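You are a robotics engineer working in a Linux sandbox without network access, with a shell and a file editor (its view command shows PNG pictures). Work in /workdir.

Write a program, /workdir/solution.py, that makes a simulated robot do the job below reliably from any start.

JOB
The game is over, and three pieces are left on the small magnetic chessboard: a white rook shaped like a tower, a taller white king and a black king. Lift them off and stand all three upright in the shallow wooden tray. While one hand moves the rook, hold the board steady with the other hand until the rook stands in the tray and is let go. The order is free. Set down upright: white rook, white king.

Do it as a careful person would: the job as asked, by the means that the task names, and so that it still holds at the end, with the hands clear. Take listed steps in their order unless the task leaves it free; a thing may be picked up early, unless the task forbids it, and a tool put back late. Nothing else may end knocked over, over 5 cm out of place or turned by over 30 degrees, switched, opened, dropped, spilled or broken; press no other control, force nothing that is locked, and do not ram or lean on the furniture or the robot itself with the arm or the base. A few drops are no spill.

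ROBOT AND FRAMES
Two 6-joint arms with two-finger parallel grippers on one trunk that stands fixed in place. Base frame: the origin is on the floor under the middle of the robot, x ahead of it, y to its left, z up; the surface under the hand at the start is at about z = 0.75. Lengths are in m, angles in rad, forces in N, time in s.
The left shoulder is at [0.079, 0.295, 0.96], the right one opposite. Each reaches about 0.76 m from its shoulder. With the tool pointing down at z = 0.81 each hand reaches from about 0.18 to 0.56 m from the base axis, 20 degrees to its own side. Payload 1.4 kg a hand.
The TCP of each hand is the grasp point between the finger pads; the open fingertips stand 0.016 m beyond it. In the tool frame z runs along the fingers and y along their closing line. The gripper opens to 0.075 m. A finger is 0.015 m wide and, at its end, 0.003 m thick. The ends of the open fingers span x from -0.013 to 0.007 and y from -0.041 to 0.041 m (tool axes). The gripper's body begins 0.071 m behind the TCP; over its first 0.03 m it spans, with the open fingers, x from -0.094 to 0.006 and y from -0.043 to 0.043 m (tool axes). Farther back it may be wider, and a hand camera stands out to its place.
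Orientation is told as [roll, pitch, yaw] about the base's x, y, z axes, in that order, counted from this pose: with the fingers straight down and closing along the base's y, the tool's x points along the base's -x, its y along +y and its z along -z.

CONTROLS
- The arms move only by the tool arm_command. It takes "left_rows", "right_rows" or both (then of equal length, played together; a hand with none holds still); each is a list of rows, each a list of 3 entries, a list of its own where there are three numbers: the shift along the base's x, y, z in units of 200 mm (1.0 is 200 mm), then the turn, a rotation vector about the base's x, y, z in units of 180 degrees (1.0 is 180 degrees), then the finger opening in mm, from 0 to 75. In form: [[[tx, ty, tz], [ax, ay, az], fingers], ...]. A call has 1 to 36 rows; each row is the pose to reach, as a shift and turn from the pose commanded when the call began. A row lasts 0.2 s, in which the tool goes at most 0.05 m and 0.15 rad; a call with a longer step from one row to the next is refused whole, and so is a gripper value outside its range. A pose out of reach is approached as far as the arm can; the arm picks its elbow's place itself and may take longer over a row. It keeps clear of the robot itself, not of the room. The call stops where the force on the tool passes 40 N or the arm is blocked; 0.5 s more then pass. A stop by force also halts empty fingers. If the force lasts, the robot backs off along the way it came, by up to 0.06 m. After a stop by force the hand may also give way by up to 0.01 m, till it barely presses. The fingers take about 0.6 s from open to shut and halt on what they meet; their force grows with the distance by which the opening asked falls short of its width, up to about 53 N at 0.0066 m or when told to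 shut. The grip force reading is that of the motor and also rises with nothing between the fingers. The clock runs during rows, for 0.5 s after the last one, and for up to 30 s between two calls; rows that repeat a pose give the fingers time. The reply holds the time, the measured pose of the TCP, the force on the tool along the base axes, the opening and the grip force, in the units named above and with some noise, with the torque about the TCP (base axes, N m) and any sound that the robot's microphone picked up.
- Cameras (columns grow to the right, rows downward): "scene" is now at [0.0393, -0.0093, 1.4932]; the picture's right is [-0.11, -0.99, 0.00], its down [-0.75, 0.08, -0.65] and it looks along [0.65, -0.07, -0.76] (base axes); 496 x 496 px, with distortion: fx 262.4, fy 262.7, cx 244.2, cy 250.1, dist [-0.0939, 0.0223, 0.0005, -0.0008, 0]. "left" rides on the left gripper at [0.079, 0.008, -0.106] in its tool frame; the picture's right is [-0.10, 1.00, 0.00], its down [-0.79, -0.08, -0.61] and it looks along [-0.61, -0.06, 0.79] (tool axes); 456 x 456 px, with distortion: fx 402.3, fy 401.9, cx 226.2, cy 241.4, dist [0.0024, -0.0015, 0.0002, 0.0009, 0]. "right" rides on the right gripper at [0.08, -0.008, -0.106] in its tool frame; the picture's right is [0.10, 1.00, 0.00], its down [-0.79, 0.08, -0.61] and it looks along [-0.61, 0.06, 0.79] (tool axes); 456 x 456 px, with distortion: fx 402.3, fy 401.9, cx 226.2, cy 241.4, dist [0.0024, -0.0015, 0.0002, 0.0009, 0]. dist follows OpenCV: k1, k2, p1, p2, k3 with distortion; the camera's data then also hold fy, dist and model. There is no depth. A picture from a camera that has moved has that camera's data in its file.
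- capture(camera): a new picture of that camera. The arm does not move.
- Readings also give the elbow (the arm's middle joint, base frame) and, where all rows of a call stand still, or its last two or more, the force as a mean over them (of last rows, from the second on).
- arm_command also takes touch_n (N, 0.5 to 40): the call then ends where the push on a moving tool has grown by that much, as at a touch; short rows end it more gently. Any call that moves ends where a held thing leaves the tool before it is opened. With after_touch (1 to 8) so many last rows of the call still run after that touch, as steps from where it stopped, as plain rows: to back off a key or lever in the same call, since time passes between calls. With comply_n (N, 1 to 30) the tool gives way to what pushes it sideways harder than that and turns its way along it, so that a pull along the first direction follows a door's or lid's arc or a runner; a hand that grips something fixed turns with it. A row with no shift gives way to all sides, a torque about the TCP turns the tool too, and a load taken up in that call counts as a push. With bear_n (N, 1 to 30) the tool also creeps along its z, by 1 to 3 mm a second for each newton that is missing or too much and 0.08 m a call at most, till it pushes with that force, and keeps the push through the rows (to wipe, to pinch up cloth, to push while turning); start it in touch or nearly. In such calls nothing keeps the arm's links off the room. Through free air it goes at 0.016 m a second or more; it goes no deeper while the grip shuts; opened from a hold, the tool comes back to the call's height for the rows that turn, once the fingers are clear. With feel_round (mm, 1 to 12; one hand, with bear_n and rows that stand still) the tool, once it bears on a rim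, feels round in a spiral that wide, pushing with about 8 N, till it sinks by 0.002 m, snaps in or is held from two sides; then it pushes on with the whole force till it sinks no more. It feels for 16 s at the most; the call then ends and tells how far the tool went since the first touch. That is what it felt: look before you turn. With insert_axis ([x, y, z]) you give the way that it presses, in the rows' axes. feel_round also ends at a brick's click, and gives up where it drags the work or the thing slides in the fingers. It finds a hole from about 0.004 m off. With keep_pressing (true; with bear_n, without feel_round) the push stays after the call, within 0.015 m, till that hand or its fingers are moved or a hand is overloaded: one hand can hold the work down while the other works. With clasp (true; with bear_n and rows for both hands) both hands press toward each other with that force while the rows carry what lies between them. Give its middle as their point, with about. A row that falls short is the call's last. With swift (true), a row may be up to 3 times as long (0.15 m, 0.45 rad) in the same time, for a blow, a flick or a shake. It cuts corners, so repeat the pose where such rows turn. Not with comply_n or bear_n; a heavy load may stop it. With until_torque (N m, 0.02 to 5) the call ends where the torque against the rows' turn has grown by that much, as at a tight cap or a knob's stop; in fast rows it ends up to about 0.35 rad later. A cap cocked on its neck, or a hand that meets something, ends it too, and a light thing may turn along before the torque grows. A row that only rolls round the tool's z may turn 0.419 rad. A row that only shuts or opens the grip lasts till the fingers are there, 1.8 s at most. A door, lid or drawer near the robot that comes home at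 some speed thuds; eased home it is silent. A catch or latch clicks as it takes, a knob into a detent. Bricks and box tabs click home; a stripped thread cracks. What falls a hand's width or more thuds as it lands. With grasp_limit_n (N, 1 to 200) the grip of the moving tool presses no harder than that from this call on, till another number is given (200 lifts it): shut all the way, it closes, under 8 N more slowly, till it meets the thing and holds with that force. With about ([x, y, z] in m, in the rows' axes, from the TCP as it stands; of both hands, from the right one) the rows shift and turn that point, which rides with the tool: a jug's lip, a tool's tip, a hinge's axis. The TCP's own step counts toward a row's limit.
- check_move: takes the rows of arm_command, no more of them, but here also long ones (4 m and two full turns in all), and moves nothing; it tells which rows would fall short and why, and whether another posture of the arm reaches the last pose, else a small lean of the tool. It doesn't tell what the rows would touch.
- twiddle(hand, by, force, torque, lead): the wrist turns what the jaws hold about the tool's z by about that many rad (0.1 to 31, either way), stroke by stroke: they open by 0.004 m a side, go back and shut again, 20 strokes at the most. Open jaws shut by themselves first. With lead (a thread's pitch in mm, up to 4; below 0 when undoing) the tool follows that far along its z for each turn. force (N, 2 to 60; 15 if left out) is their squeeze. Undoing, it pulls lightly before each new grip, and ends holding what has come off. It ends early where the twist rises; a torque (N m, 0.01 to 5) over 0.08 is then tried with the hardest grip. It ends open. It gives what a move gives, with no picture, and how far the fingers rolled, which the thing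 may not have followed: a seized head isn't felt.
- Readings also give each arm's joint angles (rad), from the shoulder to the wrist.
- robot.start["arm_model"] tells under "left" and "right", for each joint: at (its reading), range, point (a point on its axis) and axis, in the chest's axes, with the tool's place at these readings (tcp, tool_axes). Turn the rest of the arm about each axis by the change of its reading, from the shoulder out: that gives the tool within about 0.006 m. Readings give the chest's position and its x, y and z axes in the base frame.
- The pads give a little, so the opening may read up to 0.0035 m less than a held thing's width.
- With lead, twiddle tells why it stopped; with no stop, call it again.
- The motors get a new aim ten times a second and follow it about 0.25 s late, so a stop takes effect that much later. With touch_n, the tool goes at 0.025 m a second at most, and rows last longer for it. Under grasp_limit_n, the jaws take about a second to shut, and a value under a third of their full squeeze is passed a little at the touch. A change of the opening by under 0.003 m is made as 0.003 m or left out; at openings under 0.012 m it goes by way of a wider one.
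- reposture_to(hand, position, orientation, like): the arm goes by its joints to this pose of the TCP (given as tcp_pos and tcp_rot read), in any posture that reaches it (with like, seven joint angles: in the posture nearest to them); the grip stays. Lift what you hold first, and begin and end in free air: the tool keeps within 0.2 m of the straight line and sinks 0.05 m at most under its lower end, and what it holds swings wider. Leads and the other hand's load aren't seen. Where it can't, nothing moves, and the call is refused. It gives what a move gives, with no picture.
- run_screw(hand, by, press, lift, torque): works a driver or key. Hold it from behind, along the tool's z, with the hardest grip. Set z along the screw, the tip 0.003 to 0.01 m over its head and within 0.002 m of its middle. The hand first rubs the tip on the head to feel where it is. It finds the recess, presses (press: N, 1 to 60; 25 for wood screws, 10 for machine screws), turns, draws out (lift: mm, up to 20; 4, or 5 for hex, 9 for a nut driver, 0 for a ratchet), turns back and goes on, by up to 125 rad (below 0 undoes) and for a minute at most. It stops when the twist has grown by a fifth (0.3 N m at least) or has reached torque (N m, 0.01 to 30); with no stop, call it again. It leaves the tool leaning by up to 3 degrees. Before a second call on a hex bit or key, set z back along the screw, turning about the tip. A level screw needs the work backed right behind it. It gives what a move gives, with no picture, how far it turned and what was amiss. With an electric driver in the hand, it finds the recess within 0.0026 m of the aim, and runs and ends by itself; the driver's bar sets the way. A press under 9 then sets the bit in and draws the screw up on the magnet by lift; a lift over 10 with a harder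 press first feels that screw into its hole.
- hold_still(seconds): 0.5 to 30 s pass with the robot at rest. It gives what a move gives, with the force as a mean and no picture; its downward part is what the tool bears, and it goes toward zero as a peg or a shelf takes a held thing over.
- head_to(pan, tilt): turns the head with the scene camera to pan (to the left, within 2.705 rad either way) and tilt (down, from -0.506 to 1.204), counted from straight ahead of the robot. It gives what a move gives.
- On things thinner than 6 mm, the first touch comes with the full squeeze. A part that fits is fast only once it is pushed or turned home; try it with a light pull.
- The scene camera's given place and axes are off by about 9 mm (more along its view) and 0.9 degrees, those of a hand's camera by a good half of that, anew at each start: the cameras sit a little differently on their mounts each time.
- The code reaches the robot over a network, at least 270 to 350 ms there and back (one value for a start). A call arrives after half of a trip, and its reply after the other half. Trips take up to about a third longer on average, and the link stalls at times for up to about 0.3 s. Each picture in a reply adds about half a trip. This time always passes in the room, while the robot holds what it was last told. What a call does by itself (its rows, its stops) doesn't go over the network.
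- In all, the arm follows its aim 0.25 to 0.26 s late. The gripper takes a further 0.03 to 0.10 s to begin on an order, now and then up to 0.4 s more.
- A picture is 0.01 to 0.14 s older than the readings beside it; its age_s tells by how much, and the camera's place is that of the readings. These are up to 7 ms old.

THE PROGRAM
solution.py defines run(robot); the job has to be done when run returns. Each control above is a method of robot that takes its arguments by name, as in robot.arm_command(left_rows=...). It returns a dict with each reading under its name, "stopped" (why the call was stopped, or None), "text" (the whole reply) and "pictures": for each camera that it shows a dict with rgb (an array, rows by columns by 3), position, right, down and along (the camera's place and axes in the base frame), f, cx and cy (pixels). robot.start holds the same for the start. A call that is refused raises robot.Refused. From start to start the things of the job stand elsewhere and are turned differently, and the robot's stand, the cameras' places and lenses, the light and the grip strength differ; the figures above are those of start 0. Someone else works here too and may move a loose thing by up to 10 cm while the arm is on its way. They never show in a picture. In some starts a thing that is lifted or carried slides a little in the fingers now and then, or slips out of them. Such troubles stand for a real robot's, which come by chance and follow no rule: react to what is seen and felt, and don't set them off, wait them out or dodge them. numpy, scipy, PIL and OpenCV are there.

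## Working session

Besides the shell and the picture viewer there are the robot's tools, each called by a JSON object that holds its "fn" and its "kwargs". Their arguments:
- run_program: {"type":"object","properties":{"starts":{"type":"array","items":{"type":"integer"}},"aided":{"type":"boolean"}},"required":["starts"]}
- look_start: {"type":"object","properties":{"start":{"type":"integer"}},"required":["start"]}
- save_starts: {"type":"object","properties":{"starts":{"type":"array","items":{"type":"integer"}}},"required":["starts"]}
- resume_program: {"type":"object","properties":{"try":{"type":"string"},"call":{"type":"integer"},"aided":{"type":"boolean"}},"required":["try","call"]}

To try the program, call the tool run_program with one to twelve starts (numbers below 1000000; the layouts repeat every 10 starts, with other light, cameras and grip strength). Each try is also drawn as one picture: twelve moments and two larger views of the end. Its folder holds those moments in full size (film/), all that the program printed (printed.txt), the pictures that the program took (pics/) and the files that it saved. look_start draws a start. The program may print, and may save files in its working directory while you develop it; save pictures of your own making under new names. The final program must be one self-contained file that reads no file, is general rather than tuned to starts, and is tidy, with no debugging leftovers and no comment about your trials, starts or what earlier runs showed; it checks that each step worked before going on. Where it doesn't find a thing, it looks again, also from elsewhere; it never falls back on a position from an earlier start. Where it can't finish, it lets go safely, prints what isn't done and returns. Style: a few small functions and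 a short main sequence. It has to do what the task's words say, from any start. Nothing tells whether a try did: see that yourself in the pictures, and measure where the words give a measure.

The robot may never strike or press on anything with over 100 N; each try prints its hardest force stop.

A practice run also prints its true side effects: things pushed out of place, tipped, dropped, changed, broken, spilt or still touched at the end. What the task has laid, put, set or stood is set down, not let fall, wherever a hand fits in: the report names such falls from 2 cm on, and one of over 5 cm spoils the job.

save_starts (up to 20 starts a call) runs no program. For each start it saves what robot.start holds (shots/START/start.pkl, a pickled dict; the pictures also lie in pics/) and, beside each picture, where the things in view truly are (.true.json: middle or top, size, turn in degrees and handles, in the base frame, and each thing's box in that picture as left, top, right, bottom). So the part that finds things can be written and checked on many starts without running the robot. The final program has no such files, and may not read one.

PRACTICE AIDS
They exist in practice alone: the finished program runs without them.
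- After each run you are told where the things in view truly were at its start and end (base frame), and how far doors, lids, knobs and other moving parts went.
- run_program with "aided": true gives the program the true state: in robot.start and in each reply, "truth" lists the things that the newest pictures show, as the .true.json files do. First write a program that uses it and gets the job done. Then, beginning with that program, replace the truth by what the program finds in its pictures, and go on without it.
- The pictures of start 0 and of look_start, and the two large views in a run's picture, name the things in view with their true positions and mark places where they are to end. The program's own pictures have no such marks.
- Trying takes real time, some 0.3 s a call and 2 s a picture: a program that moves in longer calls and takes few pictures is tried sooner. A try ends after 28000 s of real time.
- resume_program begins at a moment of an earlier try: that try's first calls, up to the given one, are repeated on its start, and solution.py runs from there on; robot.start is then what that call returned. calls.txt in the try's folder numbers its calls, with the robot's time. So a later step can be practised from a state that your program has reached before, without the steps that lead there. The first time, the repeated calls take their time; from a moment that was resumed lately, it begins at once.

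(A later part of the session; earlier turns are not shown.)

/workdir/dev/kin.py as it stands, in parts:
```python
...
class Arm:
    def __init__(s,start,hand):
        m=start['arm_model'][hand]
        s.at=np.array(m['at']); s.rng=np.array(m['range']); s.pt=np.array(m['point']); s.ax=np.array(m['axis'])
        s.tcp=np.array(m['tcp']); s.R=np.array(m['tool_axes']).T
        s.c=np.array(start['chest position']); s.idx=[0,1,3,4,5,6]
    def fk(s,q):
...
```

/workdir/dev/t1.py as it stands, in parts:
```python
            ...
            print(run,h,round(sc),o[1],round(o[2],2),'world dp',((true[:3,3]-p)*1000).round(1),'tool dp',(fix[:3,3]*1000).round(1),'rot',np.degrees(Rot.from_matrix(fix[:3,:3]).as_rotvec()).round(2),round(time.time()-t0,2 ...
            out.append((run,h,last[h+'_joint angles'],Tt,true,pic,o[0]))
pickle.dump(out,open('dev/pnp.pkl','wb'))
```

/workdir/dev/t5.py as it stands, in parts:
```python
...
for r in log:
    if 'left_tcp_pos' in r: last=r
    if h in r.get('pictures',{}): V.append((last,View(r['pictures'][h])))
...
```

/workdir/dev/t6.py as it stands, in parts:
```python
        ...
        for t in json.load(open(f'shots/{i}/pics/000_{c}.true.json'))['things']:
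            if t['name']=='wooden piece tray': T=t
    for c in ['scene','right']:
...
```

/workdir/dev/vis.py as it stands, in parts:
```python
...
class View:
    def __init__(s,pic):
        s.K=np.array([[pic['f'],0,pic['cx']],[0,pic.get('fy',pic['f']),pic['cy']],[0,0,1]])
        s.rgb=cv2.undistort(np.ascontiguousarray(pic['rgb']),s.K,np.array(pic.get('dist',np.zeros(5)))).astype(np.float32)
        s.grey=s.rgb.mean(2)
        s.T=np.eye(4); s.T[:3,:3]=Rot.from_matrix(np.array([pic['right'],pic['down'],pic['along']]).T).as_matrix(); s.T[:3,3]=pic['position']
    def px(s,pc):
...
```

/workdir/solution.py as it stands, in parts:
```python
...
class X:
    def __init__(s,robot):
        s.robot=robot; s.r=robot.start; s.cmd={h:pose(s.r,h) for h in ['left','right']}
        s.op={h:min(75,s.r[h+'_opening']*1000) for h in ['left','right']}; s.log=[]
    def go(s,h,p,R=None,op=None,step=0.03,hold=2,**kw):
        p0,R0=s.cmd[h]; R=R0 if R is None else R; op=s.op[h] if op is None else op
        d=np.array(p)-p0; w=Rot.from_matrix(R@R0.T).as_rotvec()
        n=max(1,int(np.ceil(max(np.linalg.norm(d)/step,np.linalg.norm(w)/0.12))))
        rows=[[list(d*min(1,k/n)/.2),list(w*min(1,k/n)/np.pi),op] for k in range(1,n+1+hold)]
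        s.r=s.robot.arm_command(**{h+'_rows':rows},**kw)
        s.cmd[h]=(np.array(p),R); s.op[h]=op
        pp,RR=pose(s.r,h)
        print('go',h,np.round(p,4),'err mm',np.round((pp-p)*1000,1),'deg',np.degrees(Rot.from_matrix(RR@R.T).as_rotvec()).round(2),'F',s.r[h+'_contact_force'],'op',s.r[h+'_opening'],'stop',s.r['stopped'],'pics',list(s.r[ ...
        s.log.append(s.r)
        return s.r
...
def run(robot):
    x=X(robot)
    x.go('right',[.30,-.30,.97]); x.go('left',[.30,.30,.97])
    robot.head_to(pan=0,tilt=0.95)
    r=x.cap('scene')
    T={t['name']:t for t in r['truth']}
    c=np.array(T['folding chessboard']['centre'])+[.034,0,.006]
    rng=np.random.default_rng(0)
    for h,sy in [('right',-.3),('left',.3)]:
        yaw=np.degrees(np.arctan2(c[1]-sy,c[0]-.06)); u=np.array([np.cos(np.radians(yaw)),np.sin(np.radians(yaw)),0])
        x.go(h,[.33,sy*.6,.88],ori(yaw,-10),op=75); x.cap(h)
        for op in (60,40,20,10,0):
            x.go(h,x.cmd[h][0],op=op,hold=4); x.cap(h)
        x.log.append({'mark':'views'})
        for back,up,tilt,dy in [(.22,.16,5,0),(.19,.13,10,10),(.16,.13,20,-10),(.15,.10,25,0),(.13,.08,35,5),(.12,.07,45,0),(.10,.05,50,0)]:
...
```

View /workdir/pics/m.png

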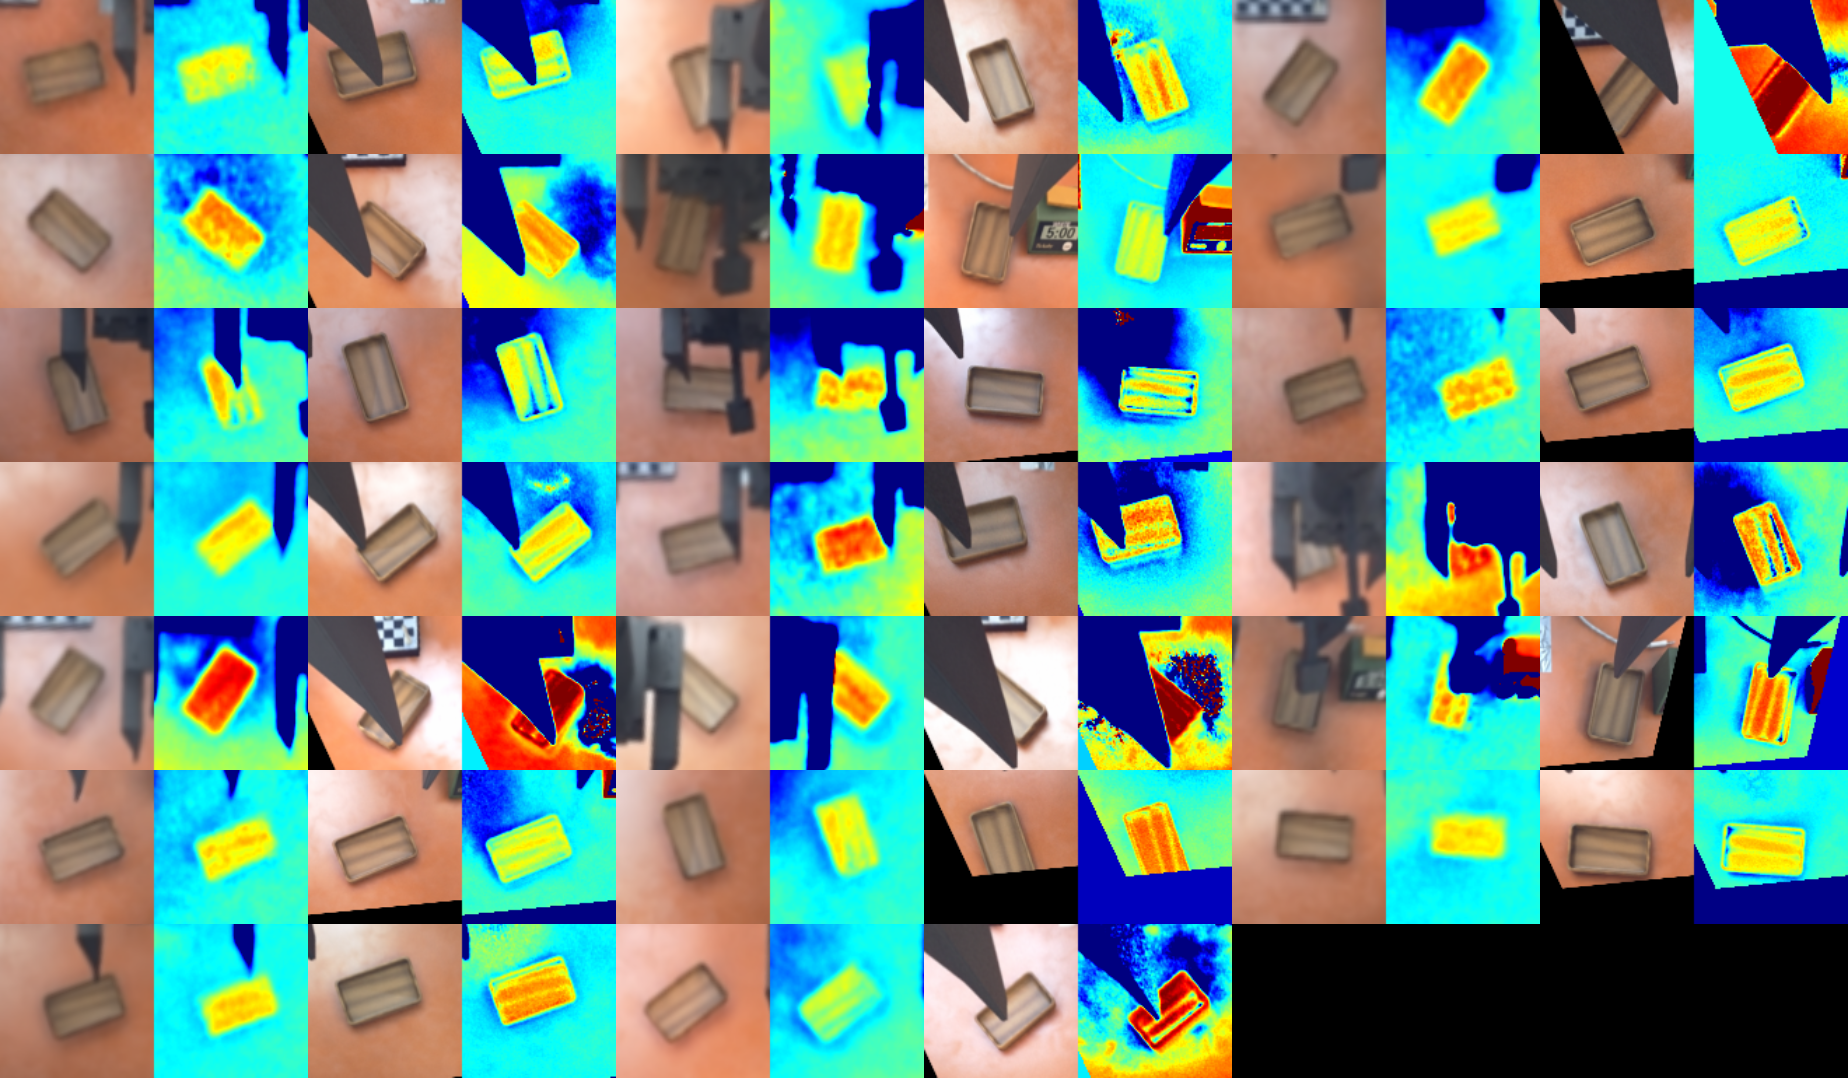

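```bash
cd /workdir; cat > dev/v1.py <<'EOF'
import pickle
import cv2
import numpy as np
from numpy.linalg import inv, norm
from scipy.ndimage import map_coordinates
from scipy.optimize import least_squares
from scipy.spatial.transform import Rotation

TABLE_Z = 0.75
SQUARE = 0.0155
BOARD_HALF = 0.067
BOARD_TOP = 0.011
ROOK = np.array([(0, 5.9), (2, 5.9), (3, 5), (4, 4.6), (5, 3.6), (8, 3), (12.5, 2.5), (13.5, 3.4), (18, 3.7)]) / 1000
KING = np.array([(0, 6.1), (2, 6.1), (3, 5), (4, 4.7), (5, 3.6), (8, 2.7), (13.5, 2), (14.5, 3.2), (15.2, 2.1),
                 (19, 2.6), (19.8, 1), (23.5, 1)]) / 1000
PROFILES = {"white rook": ROOK, "white king": KING, "black king": KING}
TIP = np.array([0.006, 0, 0.016])
FINGER = [(0.016, -0.005, 0.0005, 0.003), (0.004, -0.015, 0.0008, 0.005), (-0.011, -0.024, 0.001, 0.0072), (-0.053, -0.05, 0.003, 0.024), (-0.07, -0.06, 0.003, 0.024)]
PLAY = np.array([3, 13, 7, 7, 4, 5]) / 1000
UP = np.array([0, 0, 1.0])
DEBUG = []

class Trouble(Exception):
    pass

def frame(shift=(0, 0, 0), turn=(0, 0, 0)):
    T = np.eye(4)
    T[:3, :3] = cv2.Rodrigues(np.array(turn, float))[0]
    T[:3, 3] = shift
    return T

def apply(T, points):
    return np.asarray(points) @ T[:3, :3].T + T[:3, 3]

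def between(A, B):
    return np.r_[B[:3, 3] - A[:3, 3], Rotation.from_matrix(B[:3, :3] @ A[:3, :3].T).as_rotvec()]

def moved(T, shift, turn=(0, 0, 0)):
    out = frame(turn=turn) @ T
    out[:3, 3] = T[:3, 3] + shift
    return out

def tool_pose(point, yaw, tilt, lean=0.0, at=(0, 0, 0)):
    T = frame(turn=yaw * UP) @ frame(turn=(lean, 0, 0)) @ frame(turn=(0, np.pi - tilt, 0))
    T[:3, 3] = point - T[:3, :3] @ at
    return T

def heading(v):
    return np.arctan2(v[1], v[0])

class View:
    def __init__(self, picture):
        self.K = np.array([[picture["f"], 0, picture["cx"]], [0, picture.get("fy", picture["f"]), picture["cy"]], [0, 0, 1]])
        rgb = np.ascontiguousarray(picture["rgb"])
        self.rgb = cv2.undistort(rgb, self.K, np.array(picture.get("dist", np.zeros(5)))).astype(np.float32)
        self.grey = self.rgb.mean(2)
        axes = np.column_stack([picture["right"], picture["down"], picture["along"]])
        self.pose = frame(picture["position"], Rotation.from_matrix(axes).as_rotvec())
        self.hidden = np.zeros(self.grey.shape, bool)

    def pixels(self, T, points):
        h = apply(T, points) @ self.K.T
        return h[..., :2] / np.maximum(h[..., 2:], 1e-3)

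    def sample(self, image, uv, outside=np.nan):
        return map_coordinates(image, [uv[..., 1], uv[..., 0]], order=1, cval=outside)

    def on_plane(self, T):
        v, u = np.indices(self.grey.shape)
        h = np.dstack([u, v, np.ones_like(u)]) @ inv(self.K @ T[:3, [0, 1, 3]]).T
        return h[..., :2] / np.maximum(h[..., 2:], 1e-6)

def fill_hull(image, uv):
    cv2.fillConvexPoly(image, cv2.convexHull(np.round(uv.reshape(-1, 2) * 16).astype(np.int32)), 255, cv2.LINE_AA, 4)

def finger_corners(side, opening):
    return np.array([[(x, side * (opening / 2 + y), z) for x in (TIP[0], back) for y in (inner, outer)]
                     for z, back, inner, outer in FINGER])

def finger_mask(view, tool, opening):
    mask = np.zeros(view.grey.shape, np.uint8)
    for side in (-1, 1):
        uv = view.pixels(tool, finger_corners(side, opening))
        for k in range(len(uv) - 1):
            fill_hull(mask, uv[k:k + 2])
    return mask

def fit_fingertips(views, tool, opening):
    view, red = views[0], np.max([v.rgb[..., 0] for v in views], axis=0)
    tips = np.array([TIP + (0, side * (opening / 2 + 0.0017), 0) for side in (-1, 1)])
    for reach in (65, 6):
        shape = cv2.GaussianBlur(255 - finger_mask(view, tool, opening).astype(np.float32), (0, 0), 0.8)
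        seen, worst = view.pixels(tool, tips), 1
        for k, (u, v) in enumerate(np.round(seen).astype(int)):
            u0, v0 = max(u - 16 - reach, 0), v - 10 - reach
            match = cv2.matchTemplate(red[v0:v + 19 + reach, u0:u + 17 + reach], shape[v - 10:v + 19, u - 16:u + 17], cv2.TM_CCOEFF_NORMED)
            _, best, _, peak = cv2.minMaxLoc(cv2.resize(match, None, fx=5, fy=5, interpolation=cv2.INTER_CUBIC))
            seen[k] += (np.array(peak) - 2) / 5 + (u0 - u + 16, v0 - v + 10)
            worst = min(worst, best)
        fit = least_squares(lambda x: (view.pixels(tool, tips + x) - seen).ravel(), np.zeros(3), x_scale=1e-3)
        tool = tool @ frame(fit.x)
    print('tips', round(worst, 3), fit.fun.round(1))
    return tool if worst > 0.85 and abs(fit.fun).max() < 4 else None

RANK, FILE = np.indices((8, 8))
CENTRES = np.dstack([RANK - 3.5, FILE - 3.5, 0 * RANK]) * SQUARE
LIGHT = 1 - 2 * ((RANK + FILE) % 2)

def top_view(view, z, step):
    x, y = np.meshgrid(np.arange(0.18, 0.92, step), np.arange(-0.5, 0.5, step), indexing="ij")
    points = np.dstack([x, y, np.full_like(x, z)])
    uv = view.pixels(inv(view.pose), points).astype(np.float32)
    return points, cv2.remap(view.rgb, uv, None, cv2.INTER_CUBIC)

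def best_match(image, points, pattern, half):
    step = points[1, 0, 0] - points[0, 0, 0]
    n = int(half / step)
    grid = np.dstack([*np.mgrid[-n:n + 1, -n:n + 1] * step, np.zeros((2 * n + 1,) * 2)])
    best = (-np.inf, None)
    for yaw in np.radians(np.arange(-90, 90, 2)):
        local = apply(frame(turn=-yaw * UP), grid)
        score = cv2.filter2D(image, -1, pattern(local[..., 0], local[..., 1]).astype(np.float32))
        k = np.unravel_index(score.argmax(), score.shape)
        if score[k] > best[0]:
            best = (score[k], frame(points[k], yaw * UP))
    return best

def find_board(view):
    points, rgb = top_view(view, TABLE_Z + BOARD_TOP, 0.002)
    detail = rgb[..., 2] - cv2.GaussianBlur(rgb[..., 2], (0, 0), 6)
    def squares(x, y):
        wave = np.sin(np.pi * x / SQUARE) * np.sin(np.pi * y / SQUARE) * (np.maximum(abs(x), abs(y)) < 4 * SQUARE)
        return wave / abs(wave).sum()
    score, board = best_match(np.tanh(detail / 15), points, squares, 0.09)
    print('scene board', round(score, 2), board[:3, 3].round(3), np.degrees(heading(board[:, 0])).round())
    return board if score > 0.45 else None

def align_board(view, board):
    image = cv2.GaussianBlur(view.grey, (0, 0), 1.0)
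    shifts = np.mgrid[-75:76:3, -75:76:3].reshape(2, -1).T
    best = (-np.inf, board)
    for yaw in np.radians([-8, -4, 0, 4, 8]):
        for pitch in np.radians([-4, 0, 4]):
            T = moved(board @ frame(turn=yaw * UP), 0, (pitch, 0, 0))
            uv = np.round(view.pixels(T, CENTRES)).astype(int) + shifts[:, None, None]
            g = image[uv[..., 1].clip(0, image.shape[0] - 1), uv[..., 0].clip(0, image.shape[1] - 1)] * LIGHT
            score = sum(np.tanh(pair / 50).sum((1, 2)) for pair in (g[:, 1:] + g[:, :-1], g[:, :, 1:] + g[:, :, :-1]))
            k = score.argmax()
            if score[k] > best[0]:
                ray = inv(view.K) @ np.r_[view.pixels(T, (0, 0, 0)) + shifts[k], 1]
                best = (score[k], frame(turn=Rotation.align_vectors([ray], [T[:3, 3]])[0].as_rotvec()) @ T)
    return best[1]

def fit_board(view, board):
    middles = np.r_[(CENTRES[1:] + CENTRES[:-1]).reshape(-1, 3), (CENTRES[:, 1:] + CENTRES[:, :-1]).reshape(-1, 3)] / 2
    rising = np.r_[LIGHT[1:].ravel(), LIGHT[:, 1:].ravel()]
    across = np.repeat([(1.0, 0, 0), (0, 1.0, 0)], 56, axis=0)
    along = across[:, [1, 0, 2]]
    t, s = np.linspace(-0.4, 0.4, 21) * SQUARE, np.linspace(-0.25, 0.25, 5) * SQUARE
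    patches = middles[:, None, None] + t[:, None, None] * across[:, None, None] + s[:, None] * along[:, None, None]
    image = np.where(view.hidden, np.nan, view.grey)
    for slack in (1.0, 1.0, 0.5, 0.3, 0.3):
        slope = np.nan_to_num(np.diff(view.sample(image, view.pixels(board, patches)).mean(2)), nan=-999) * rising[:, None]
        rise = slope.sum(1)
        clean = (rise > 20) & (abs(slope).sum(1) < 1.35 * rise) & (abs(slope).max(1) < 999)
        if clean.sum() < 20:
            return None
        weight = slope[clean].clip(0) ** 2
        offset = weight @ (t[1:] + t[:-1]) / 2 / weight.sum(1)
        seen = view.pixels(board, middles[clean] + offset[:, None] * across[clean])
        def misfit(x):
            T = board @ frame(x[:3], x[3:])
            at = view.pixels(T, middles[clean])
            line, miss = view.pixels(T, middles[clean] + 1e-3 * along[clean]) - at, seen - at
            return (line[:, 0] * miss[:, 1] - line[:, 1] * miss[:, 0]) / norm(line, axis=1)
        fit = least_squares(misfit, np.zeros(6), loss="cauchy", f_scale=slack, x_scale=[1e-3] * 3 + [1e-2] * 3)
        board = board @ frame(fit.x[:3], fit.x[3:])
    visible = np.isfinite(view.sample(image, view.pixels(board, patches))).all((1, 2)).sum()
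    good = (abs(fit.fun) < 0.8).sum()
    print('   board fit', good, 'of', visible, np.median(abs(fit.fun)).round(2))
    return board if good >= max(25, 0.6 * visible) else None

def ramp(x, low, high):
    return np.clip((x - low) / (high - low), 0, 1)

def piece_evidence(view, board):
    rgb = cv2.GaussianBlur(view.rgb, (0, 0), 0.6) + 5
    bright, yellow = np.log(rgb.mean(2)), np.log(rgb[..., 0] / rgb[..., 2])
    xy = view.on_plane(board)
    far = abs(xy).max(2)
    rank, file = np.moveaxis(np.clip(xy / SQUARE + 4, 0, 7.99).astype(int), 2, 0)
    uv = view.pixels(board, CENTRES)
    levels = []
    for image in (bright, yellow):
        value = view.sample(np.where(view.hidden, np.nan, image), uv)
        for sign in (1, -1):
            known = (LIGHT == sign) & np.isfinite(value)
            near = norm(CENTRES[:, :, None] - CENTRES[known], axis=3).argsort(2)[..., :7]
            levels.append(np.median(value[known][near], axis=2)[rank, file])
    light, dark, light_yellow, _ = levels
    shade, tint = (bright - dark) / (light - dark), yellow - light_yellow
    on_light = np.where(far < 4 * SQUARE, LIGHT[rank, file] > 0, far < BOARD_HALF)
    side = (far >= BOARD_HALF) & (abs(view.on_plane(board @ frame(-BOARD_TOP * UP))).max(2) < BOARD_HALF + 0.004)
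    on_dark = ((far < BOARD_HALF) & ~on_light) | side
    wide = lambda mask: cv2.dilate(mask.astype(np.uint8), np.ones((3, 3))) > 0
    pale = ramp(shade, 0.35, 0.65) * (1 - ramp(tint, 0.5, 0.7))
    cream = ramp(tint, 0.03, 0.11)
    white = pale * np.where(far > BOARD_HALF, 1.2, np.where(wide(on_light), 0.5 + 1.5 * cream, 2)) - 1
    sooty = 1 - ramp(shade, 0.35, 0.65)
    black = np.where(wide(on_dark), sooty - 1, sooty * np.where(far > BOARD_HALF, 1.5, 2) - 1)
    return {"white": np.where(view.hidden, 0, white), "black": np.where(view.hidden, 0, black)}

def silhouette_score(view, base, image, profile, places):
    eye = inv(base)[:3, 3]
    ray = places.mean(0) - eye
    ray /= norm(ray)
    right = np.cross(ray, UP) / norm(ray[:2])
    up = np.cross(right, ray)
    a, b = np.mgrid[-7:7.1:0.7, -7:26:0.7].reshape(2, -1) / 1000
    z = np.linspace(0, profile[-1, 0], 48)
    r = np.interp(z, *profile.T)
    inside = (a[:, None] ** 2 + ((b[:, None] - z * up[2]) / max(abs(ray[2]), 0.15)) ** 2 < r ** 2).any(1)
    rays = places - eye
    rays /= norm(rays, axis=1, keepdims=True)
    rights = np.cross(rays, UP) / norm(rays[:, :2], axis=1, keepdims=True)
    points = places[:, None] + a[inside, None] * rights[:, None] + b[inside, None] * np.cross(rights, rays)[:, None]
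    return view.sample(image, view.pixels(base, points), 0).sum(1) / inside.sum(), inside.sum()

def grid(centre, half, step):
    d = np.arange(-half, half + step / 2, step)
    return np.asarray(centre) + np.array([(x, y, 0) for x in d for y in d])

def best_place(sights, name, places):
    for refine in range(2):
        score = 0
        for view, base, evidence in sights:
            s, area = silhouette_score(view, base, evidence[name.split()[0]], PROFILES[name], places)
            score = score + s / len(sights)
        place = places[score.argmax()]
        places = grid(place, 0.002, 0.0004)
    return score.max(), place

def find_pieces(sights):
    anywhere = grid((0, 0, 0), 0.062, 0.002)
    found = {"black king": best_place(sights, "black king", anywhere)}
    options = []
    for first, second in (("white rook", "white king"), ("white king", "white rook")):
        one = best_place(sights, first, anywhere)
        other = best_place(sights, second, anywhere[norm(anywhere - one[1], axis=1) > 0.011])
        options.append((one[0] + other[0], {first: one, second: other}))
    found.update(max(options, key=lambda option: option[0])[1])
    print('pieces', {n: (round(s, 2), (p[:2] * 1000).round(1)) for n, (s, p) in found.items()}, [round(o[0], 2) for o in options])
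    return {name: place for name, (score, place) in found.items() if score > 0.1}

class Cell:
    def __init__(self, robot):
        self.robot, self.now = robot, robot.start
    def call(self, control, **arguments):
        reply = getattr(self.robot, control)(**arguments)
        if "left_tcp_pos" in reply:
            self.now = reply
        self.truth = reply.get('truth')
        return reply
    def view(self, camera):
        reply = self.call("capture", camera=camera)
        DEBUG.append(dict(camera=camera, picture=reply["pictures"][camera], now={k: v for k, v in self.now.items() if k not in ('pictures', 'truth', 'arm_model')}, truth=reply.get('truth')))
        return View(reply["pictures"][camera])

class Hand:
    def __init__(self, cell, name):
        self.cell, self.name, self.side = cell, name, 1 if name == "left" else -1
        start = cell.robot.start
        model = start["arm_model"][name]
        self.joints = [k for k, axis in enumerate(model["axis"]) if norm(axis) > 0.5]
        self.zero, self.limits, points, axes = (np.array(model[key])[self.joints] for key in ("at", "range", "point", "axis"))
        chest = np.array(start["chest position"])
        self.points, self.axes = points + chest, axes / norm(axes, axis=1, keepdims=True)
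        self.flange = frame(model["tcp"] + chest, Rotation.from_matrix(np.transpose(model["tool_axes"])).as_rotvec())
        self.lead = np.zeros(6)
        self.fix = np.eye(4)
        self.mount = inv(View(start["pictures"][name]).pose) @ self.read_pose()
        self.jaws = 75

    def read(self, what):
        return np.array(self.cell.now[f"{self.name}_{what}"])

    def read_pose(self):
        turn = Rotation.from_euler("xyz", self.read("tcp_rot")) * Rotation.from_euler("y", np.pi)
        return frame(self.read("tcp_pos"), turn.as_rotvec())

    def pose(self):
        return self.read_pose() @ self.fix

    def bearing(self, point):
        return heading(point - self.points[0])

    def forward(self, q):
        T, hinges = np.eye(4), []
        for point, axis, turn in zip(self.points, self.axes, q - self.zero):
            hinges.append((apply(T, point), T[:3, :3] @ axis))
            step = frame(turn=axis * turn)
            step[:3, 3] = point - step[:3, :3] @ point
            T = T @ step
        T = T @ self.flange
        points, axes = np.swapaxes(hinges, 0, 1)
        return T, np.hstack([np.cross(axes, T[:3, 3] - points), axes]).T

    def inverse(self, goal, q, elbow):
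        low, high = self.limits.T + [[0.04], [-0.04]]
        low[2] = elbow
        for _ in range(25):
            T, jacobian = self.forward(q)
            miss = between(T, goal)
            if norm(miss) < 2e-5:
                return q
            step = np.linalg.solve(jacobian.T @ jacobian + 1e-6 * np.eye(6), jacobian.T @ miss)
            q = np.clip(q + step / max(1, abs(step).max() / 0.4), low, high)
        return None

    def reaches(self, pose, elbow=0.5):
        guess = np.array([-self.side * self.bearing(pose[:3, 3]), 1.0, 1.2, 0.6, 1.57, 0])
        return self.inverse(pose @ inv(self.fix), guess, elbow) is not None

    def command(self, rows, **options):
        reply = self.cell.call("arm_command", **{f"{self.name}_rows": rows}, **options)
        return reply

    def move(self, goal, pace=0.025, **options):
        q0 = self.read("joint angles")[self.joints]
        start = self.forward(q0)[0]
        way = between(self.read_pose(), goal @ inv(self.fix))
        count = int(np.ceil(max(norm(way[:3]) / pace, norm(way[3:]) / 0.08, 1e-3)))
        origin = self.forward(q0 + self.lead)[0]
        q, lead, rows = q0, self.lead, []
        count = min(count + 1, 33)
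        for part in np.linspace(0, 1, count + 1)[1:]:
            part = (part + part * part * (3 - 2 * part)) / 2
            ahead = self.inverse(moved(start, part * way[:3], part * way[3:]), q, 0.33)
            if ahead is None:
                raise Trouble(f"the {self.name} hand cannot reach there")
            lead = np.where(abs(ahead - q) * count > 1e-3, np.sign(ahead - q) * PLAY, lead)
            for aim in ([ahead] if rows else [q, ahead]):
                step = between(origin, self.forward(aim + lead)[0])
                rows.append([list(step[:3] / 0.2), list(step[3:] / np.pi), self.jaws])
            q = ahead
        reply = self.command(rows + rows[-1:], **options)
        self.lead = np.clip(q + lead - self.read("joint angles")[self.joints], -PLAY, PLAY)
        miss = between(self.pose(), goal)
        print(f"  t={reply['time_s']} {self.name} move", (way[:3] * 1000).round(1), 'miss', (miss[:3] * 1000).round(1), np.degrees(miss[3:]).round(1), 'F', reply[self.name + '_mean force'], 'op', reply[self.name + '_opening'], reply['stopped'] or '', [l for l in reply['text'].split('\n') if not l.startswith(('left_', 'right_', 'chest', 'head', 'time', 'left joints', 'right joints'))])
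        return norm(miss[:3])

    def settle(self, goal, tolerance=0.001, pace=0.025):
        for _ in range(4):
            if norm(between(self.pose(), goal)[:3]) < tolerance and norm(between(self.pose(), goal)[3:]) < 0.02:
                break
            self.move(goal, pace)

    def grip(self, opening, **options):
        self.jaws = opening
        reply = self.command([[[0, 0, 0], [0, 0, 0], opening]] * 3, **options)
        print(f"  t={reply['time_s']} {self.name} grip", opening, reply[self.name + '_opening'], reply[self.name + '_finger_force'], reply['stopped'])

    def look(self):
        view = self.cell.view(self.name)
        mask = finger_mask(view, self.mount, float(self.read("opening")))
        view.hidden = cv2.dilate(mask, np.ones((7, 7))) > 0
        DEBUG[-1].update(mount=self.mount, pose=self.pose())
        return view

    def camera(self):
        return self.pose() @ inv(self.mount)

    def sight(self, board, view=None):
        view = view or self.look()
        guess = inv(self.camera()) @ board
        seen = fit_board(view, guess)
        if seen is None:
            seen = fit_board(view, align_board(view, guess))
        if seen is None:
            return None
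        before = self.pose()
        self.fix = inv(self.read_pose()) @ board @ inv(seen) @ self.mount
        change = between(before, self.pose())
        print('   sight', self.name, (change[:3] * 1000).round(1), np.degrees(change[3:]).round(1))
        DEBUG[-1].update(board=seen, pose=self.pose())
        return view, seen, piece_evidence(view, seen)

    def park(self):
        self.move(tool_pose(np.array([0.30, 0.30 * self.side, 0.97]), 0, 0), 0.03)

    def viewpoint(self, point):
        yaw = self.bearing(point)
        for distance in np.arange(0.24, 0.5, 0.03):
            for dip in np.radians([45, 38, 31]):
                eye = point + distance * np.array([-np.cos(dip) * np.cos(yaw), -np.cos(dip) * np.sin(yaw), np.sin(dip)])
                pose = tool_pose(eye, yaw, np.radians(69) - dip, at=inv(self.mount)[:3, 3])
                if self.reaches(pose, 0.6):
                    return pose
        raise Trouble("no view")

GRIP_HEIGHT = 0.008
def grasp_pose(foot, yaw, tilt):
    back = 0.002 - 0.004 * np.sin(tilt)
    tip = foot + GRIP_HEIGHT * UP + (0.003 - 0.009 * (1 - np.sin(tilt)) ) * np.array([np.cos(yaw), np.sin(yaw), 0])
    return tool_pose(tip, yaw, tilt, at=TIP)

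def plan_grasp(hand, foot):
    yaw = hand.bearing(foot)
    for tilt in np.radians(np.arange(30, 58, 1)):
        if hand.reaches(grasp_pose(foot, yaw, tilt)):
            return yaw, tilt
    return None

def truth(cell, tag):
    T = {t['name']: t for t in cell.truth or []}
    print('   TRUTH', tag, {n: (t.get('centre'), t.get('yaw'), t.get('tilt')) for n, t in T.items() if n in PROFILES or n in ('folding chessboard', 'wooden piece tray')})
    return T

def transfer(cell, hand, name, board, place, tray, spot):
    foot = apply(board, place)
    yaw, tilt = plan_grasp(hand, foot)
    print('PICK', name, hand.name, np.degrees([yaw, tilt]).round())
    grasp = grasp_pose(foot, yaw, tilt)
    hover = moved(grasp, 0.024 * UP)
    hand.jaws = 21
    hand.move(moved(hover, 0.02 * UP)); hand.sight(board)
    for _ in range(2):
        hand.settle(hover, 0.0012)
        sight = hand.sight(board)
        if norm(between(hand.pose(), hover)[:3]) < 0.002:
            break
    if sight: print('   piece', best_place([sight], name, grid(place, 0.004, 0.001)), place)
    hand.move(grasp, 0.006)
    for _ in range(2):
        sight = hand.sight(board)
        if norm(between(hand.pose(), grasp)[:3]) < 0.0015:
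            break
        hand.settle(grasp)
    print('   at grasp', (between(hand.pose(), grasp)[:3] * 1000).round(1))
    held = inv(hand.pose()) @ frame(foot)
    hand.grip(0, grasp_limit_n=15)
    hand.sight(board); truth(cell, 'gripped')
    hand.move(moved(hand.pose(), 0.028 * UP), 0.005)
    hand.sight(board); truth(cell, 'lifted')
    print('   believed', (hand.pose() @ held)[:3, 3].round(4))
    goal = apply(tray, spot)
    put = frame(goal, (hand.bearing(goal) - yaw) * UP) @ inv(held)
    hand.move(moved(put, 0.035 * UP), 0.012)
    hand.look(); truth(cell, 'over tray')
    print('   believed', (hand.pose() @ held)[:3, 3].round(4))
    hand.settle(moved(put, 0.015 * UP), 0.0015, 0.006)
    hand.look(); truth(cell, 'near tray')
    print('   believed', (hand.pose() @ held)[:3, 3].round(4))
    hand.move(moved(put, -0.005 * UP), 0.003)
    hand.look(); truth(cell, 'down')
    print('   believed', (hand.pose() @ held)[:3, 3].round(4))
    hand.grip(20)
    hand.look(); truth(cell, 'released')
    hand.move(moved(hand.pose(), 0.04 * UP), 0.006)
    hand.look(); truth(cell, 'clear')

def run(robot):
    try:
        main(robot)
    finally:
        pickle.dump(DEBUG, open('debug.pkl', 'wb'))

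def main(robot):
    cell = Cell(robot)
    left, right = hands = Hand(cell, "left"), Hand(cell, "right")
    for hand in hands:
        hand.park()
    cell.call("head_to", pan=0, tilt=0.98)
    board = find_board(cell.view("scene"))
    t = truth(cell, 'start')['wooden piece tray']
    tray = frame(np.r_[t['centre'][:2], 0.754], np.radians(t['yaw']) * UP)
    sights = []
    for hand in hands:
        views = [View(robot.start["pictures"][hand.name]), hand.look()]
        hand.move(hand.viewpoint(board[:3, 3]))
        views.append(hand.look())
        mount = fit_fingertips(views, hand.mount, float(hand.read("opening")))
        print('mount', ((inv(hand.mount) @ mount)[:3, 3] * 1000).round(1))
        hand.mount = mount
        sights.append(hand.sight(board))
        if hand is left: hand.park()
    pieces = find_pieces(sights)
    # hold
    spot = apply(board, (-0.04, 0.054, 0))
    for tilt in np.radians(np.arange(35, 56, 2)):
        hold = tool_pose(spot, left.bearing(spot) + 0.2, tilt, -0.25, TIP)
        if left.reaches(hold): break
    print('HOLD tilt', np.degrees(tilt))
    left.jaws = 0
    left.move(moved(hold, 0.05 * UP)); left.sight(board)
    left.settle(moved(hold, 0.008 * UP), 0.0015); left.sight(board)
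    left.move(moved(hold, -0.010 * UP), 0.003); left.sight(board); truth(cell, 'held')
    print('   tip on board', apply(inv(board) @ left.pose(), TIP).round(4))
    axis = tray[:3, 0] @ (tray[:3, 3] - right.points[0]) > 0
    spots = [np.array([k * (1 if axis else -1) * 0.03, 0, 0]) for k in (1, 0, -1)]
    transfer(cell, right, "white rook", board, pieces["white rook"], tray, spots[0])
    print('left force', cell.now['left_mean force'], cell.now['left_moment'])
    left.sight(board)
    print('   tip on board', apply(inv(board) @ left.pose(), TIP).round(4))
    left.move(moved(hold, 0.06 * UP), 0.008)
    left.park()
    for name, spot in zip(("black king", "white king"), spots[1:]):
        plans = [(plan_grasp(h, apply(board, pieces[name])), h) for h in hands]
        hand = min([p for p in plans if p[0]], key=lambda p: p[0][1] + (0.15 if p[1] is left else 0))[1]
        for other in hands:
            if other is not hand: other.park()
        transfer(cell, hand, name, board, pieces[name], tray, spot)
    for hand in hands:
        hand.park()
    cell.view("scene")
EOF
cp dev/v1.py solution.py; python3 - <<'EOF'
import sys; sys.path.insert(0,'dev')
from v1 import *
import time
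np.set_printoptions(suppress=True,linewidth=200)
for i in range(20):
    s=pickle.load(open(f'shots/{i}/start.pkl','rb'))
    find_board(View(s['pictures']['scene']))
class R: pass
for run,st in [('004_start6',6),('004_start1',1)]:
    log=pickle.load(open(f'runs/{run}/log.pkl','rb')); r=R(); r.start=pickle.load(open(f'shots/{st}/start.pkl','rb'))
    cell=Cell(r); sights=[]
    for h in ['left','right']:
        hand=Hand(cell,h)
        V=[View(x['pictures'][h]) for x in log if h in x.get('pictures',{})]
        m=fit_fingertips([V[0],V[6],V[7]],hand.mount,.075); print((inv(hand.mount)@m)[:3,3].round(4))
        m2=fit_fingertips([V[2]],hand.mount,.04); print(m2 is not None and (inv(hand.mount)@m2)[:3,3].round(4))
        v=V[6]; v.hidden=cv2.dilate(finger_mask(v,m,.075),np.ones((7,7)))>0
        W=frame((.6,.1,.761) if st==6 else (.7,.15,.761))
        B=fit_board(v,align_board(v,inv(v.pose)@W)); sights.append((v,B,piece_evidence(v,B)))
        t=time.time(); find_pieces(sights[-1:]); print(time.time()-t)
    find_pieces(sights)
EOF
```

```text
scene board 0.91 [0.61  0.12  0.761] 0.0
scene board 0.91 [0.688 0.138 0.761] 0.0
scene board 0.89 [0.64  0.062 0.761] 0.0
scene board 0.91 [0.704 0.062 0.761] 0.0
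scene board 0.73 [0.54  0.064 0.761] 2.0
scene board 0.62 [0.564 0.044 0.761] 0.0
scene board 0.91 [0.598 0.102 0.761] 0.0
scene board 0.89 [0.538 0.142 0.761] 2.0
scene board 0.79 [0.54  0.08  0.761] 0.0
scene board 0.88 [0.652 0.044 0.761] 0.0
scene board 0.57 [0.59  0.09  0.761] 0.0
scene board 0.81 [0.704 0.16  0.761] 0.0
scene board 0.89 [0.654 0.07  0.761] 2.0
scene board 0.53 [0.706 0.046 0.761] 0.0
scene board 0.42 [0.552 0.048 0.761] -88.0
scene board 0.36 [0.542 0.016 0.761] 2.0
scene board 0.79 [0.618 0.102 0.761] 0.0
scene board 0.92 [0.564 0.142 0.761] 0.0
scene board 0.89 [0.538 0.088 0.761] 0.0
scene board 0.9 [0.648 0.062 0.761] 0.0
tips 0.991 [-0.  -0.2  0.   0.2]
[-0.0075  0.0027  0.008 ]
tips 0.989 [-0.  -0.2  0.   0.2]
[-0.0077  0.0026  0.0082]
   board fit 104 of 112 0.03
pieces {'black king': (np.float64(0.22), array([ -8. , -54.4])), 'white rook': (np.float64(0.86), array([-54. , -54.4])), 'white king': (np.float64(0.89), array([ -6.8, -23.6]))} [np.float64(1.75), np.float64(1.75)]
0.5019264221191406
tips 0.988 [-0.   0.5  0.  -0.5]
[ 0.0019  0.0038 -0.0032]
tips 0.995 [-0.   0.1  0.  -0.1]
[ 0.0018  0.0038 -0.0033]
   board fit 100 of 112 0.04
pieces {'black king': (np.float64(0.02), array([ -8.8, -54.4])), 'white rook': (np.float64(0.91), array([-54.4, -53.6])), 'white king': (np.float64(0.82), array([ -6.8, -22.4]))} [np.float64(1.73), np.float64(1.63)]
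0.4337937831878662
pieces {'black king': (np.float64(0.12), array([ -8. , -54.4])), 'white rook': (np.float64(0.87), array([-54.4, -54. ])), 'white king': (np.float64(0.82), array([ -7.2, -23.2]))} [np.float64(1.7), np.float64(1.63)]
tips 0.996 [ 0.1  0.6 -0.1 -0.6]
[-0.0004 -0.0057  0.0004]
tips 0.993 [ 0.   0.5 -0.  -0.5]
[-0.0005 -0.0056  0.0005]
   board fit 106 of 112 0.06
pieces {'black king': (np.float64(0.21), array([ -7.6, -54.8])), 'white rook': (np.float64(0.96), array([-54. , -54.4])), 'white king': (np.float64(0.92), array([ -6.8, -23.6]))} [np.float64(1.87), np.float64(1.83)]
0.4319164752960205
tips 0.998 [-0.   0.4  0.  -0.4]
[-0.0024 -0.0028 -0.0006]
tips 0.995 [-0.   0.5  0.  -0.5]
[-0.0024 -0.0028 -0.0005]
   board fit 100 of 112 0.21
pieces {'black king': (np.float64(0.73), array([55.6, -8.8])), 'white rook': (np.float64(0.9), array([-54.8, -53.2])), 'white king': (np.float64(0.74), array([ -6.8, -22. ]))} [np.float64(1.64), np.float64(1.56)]
0.4481046199798584
pieces {'black king': (np.float64(0.09), array([ -8.8, -54. ])), 'white rook': (np.float64(0.91), array([-54.8, -53.6])), 'white king': (np.float64(0.79), array([ -7.6, -22.8]))} [np.float64(1.7), np.float64(1.63)]
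```

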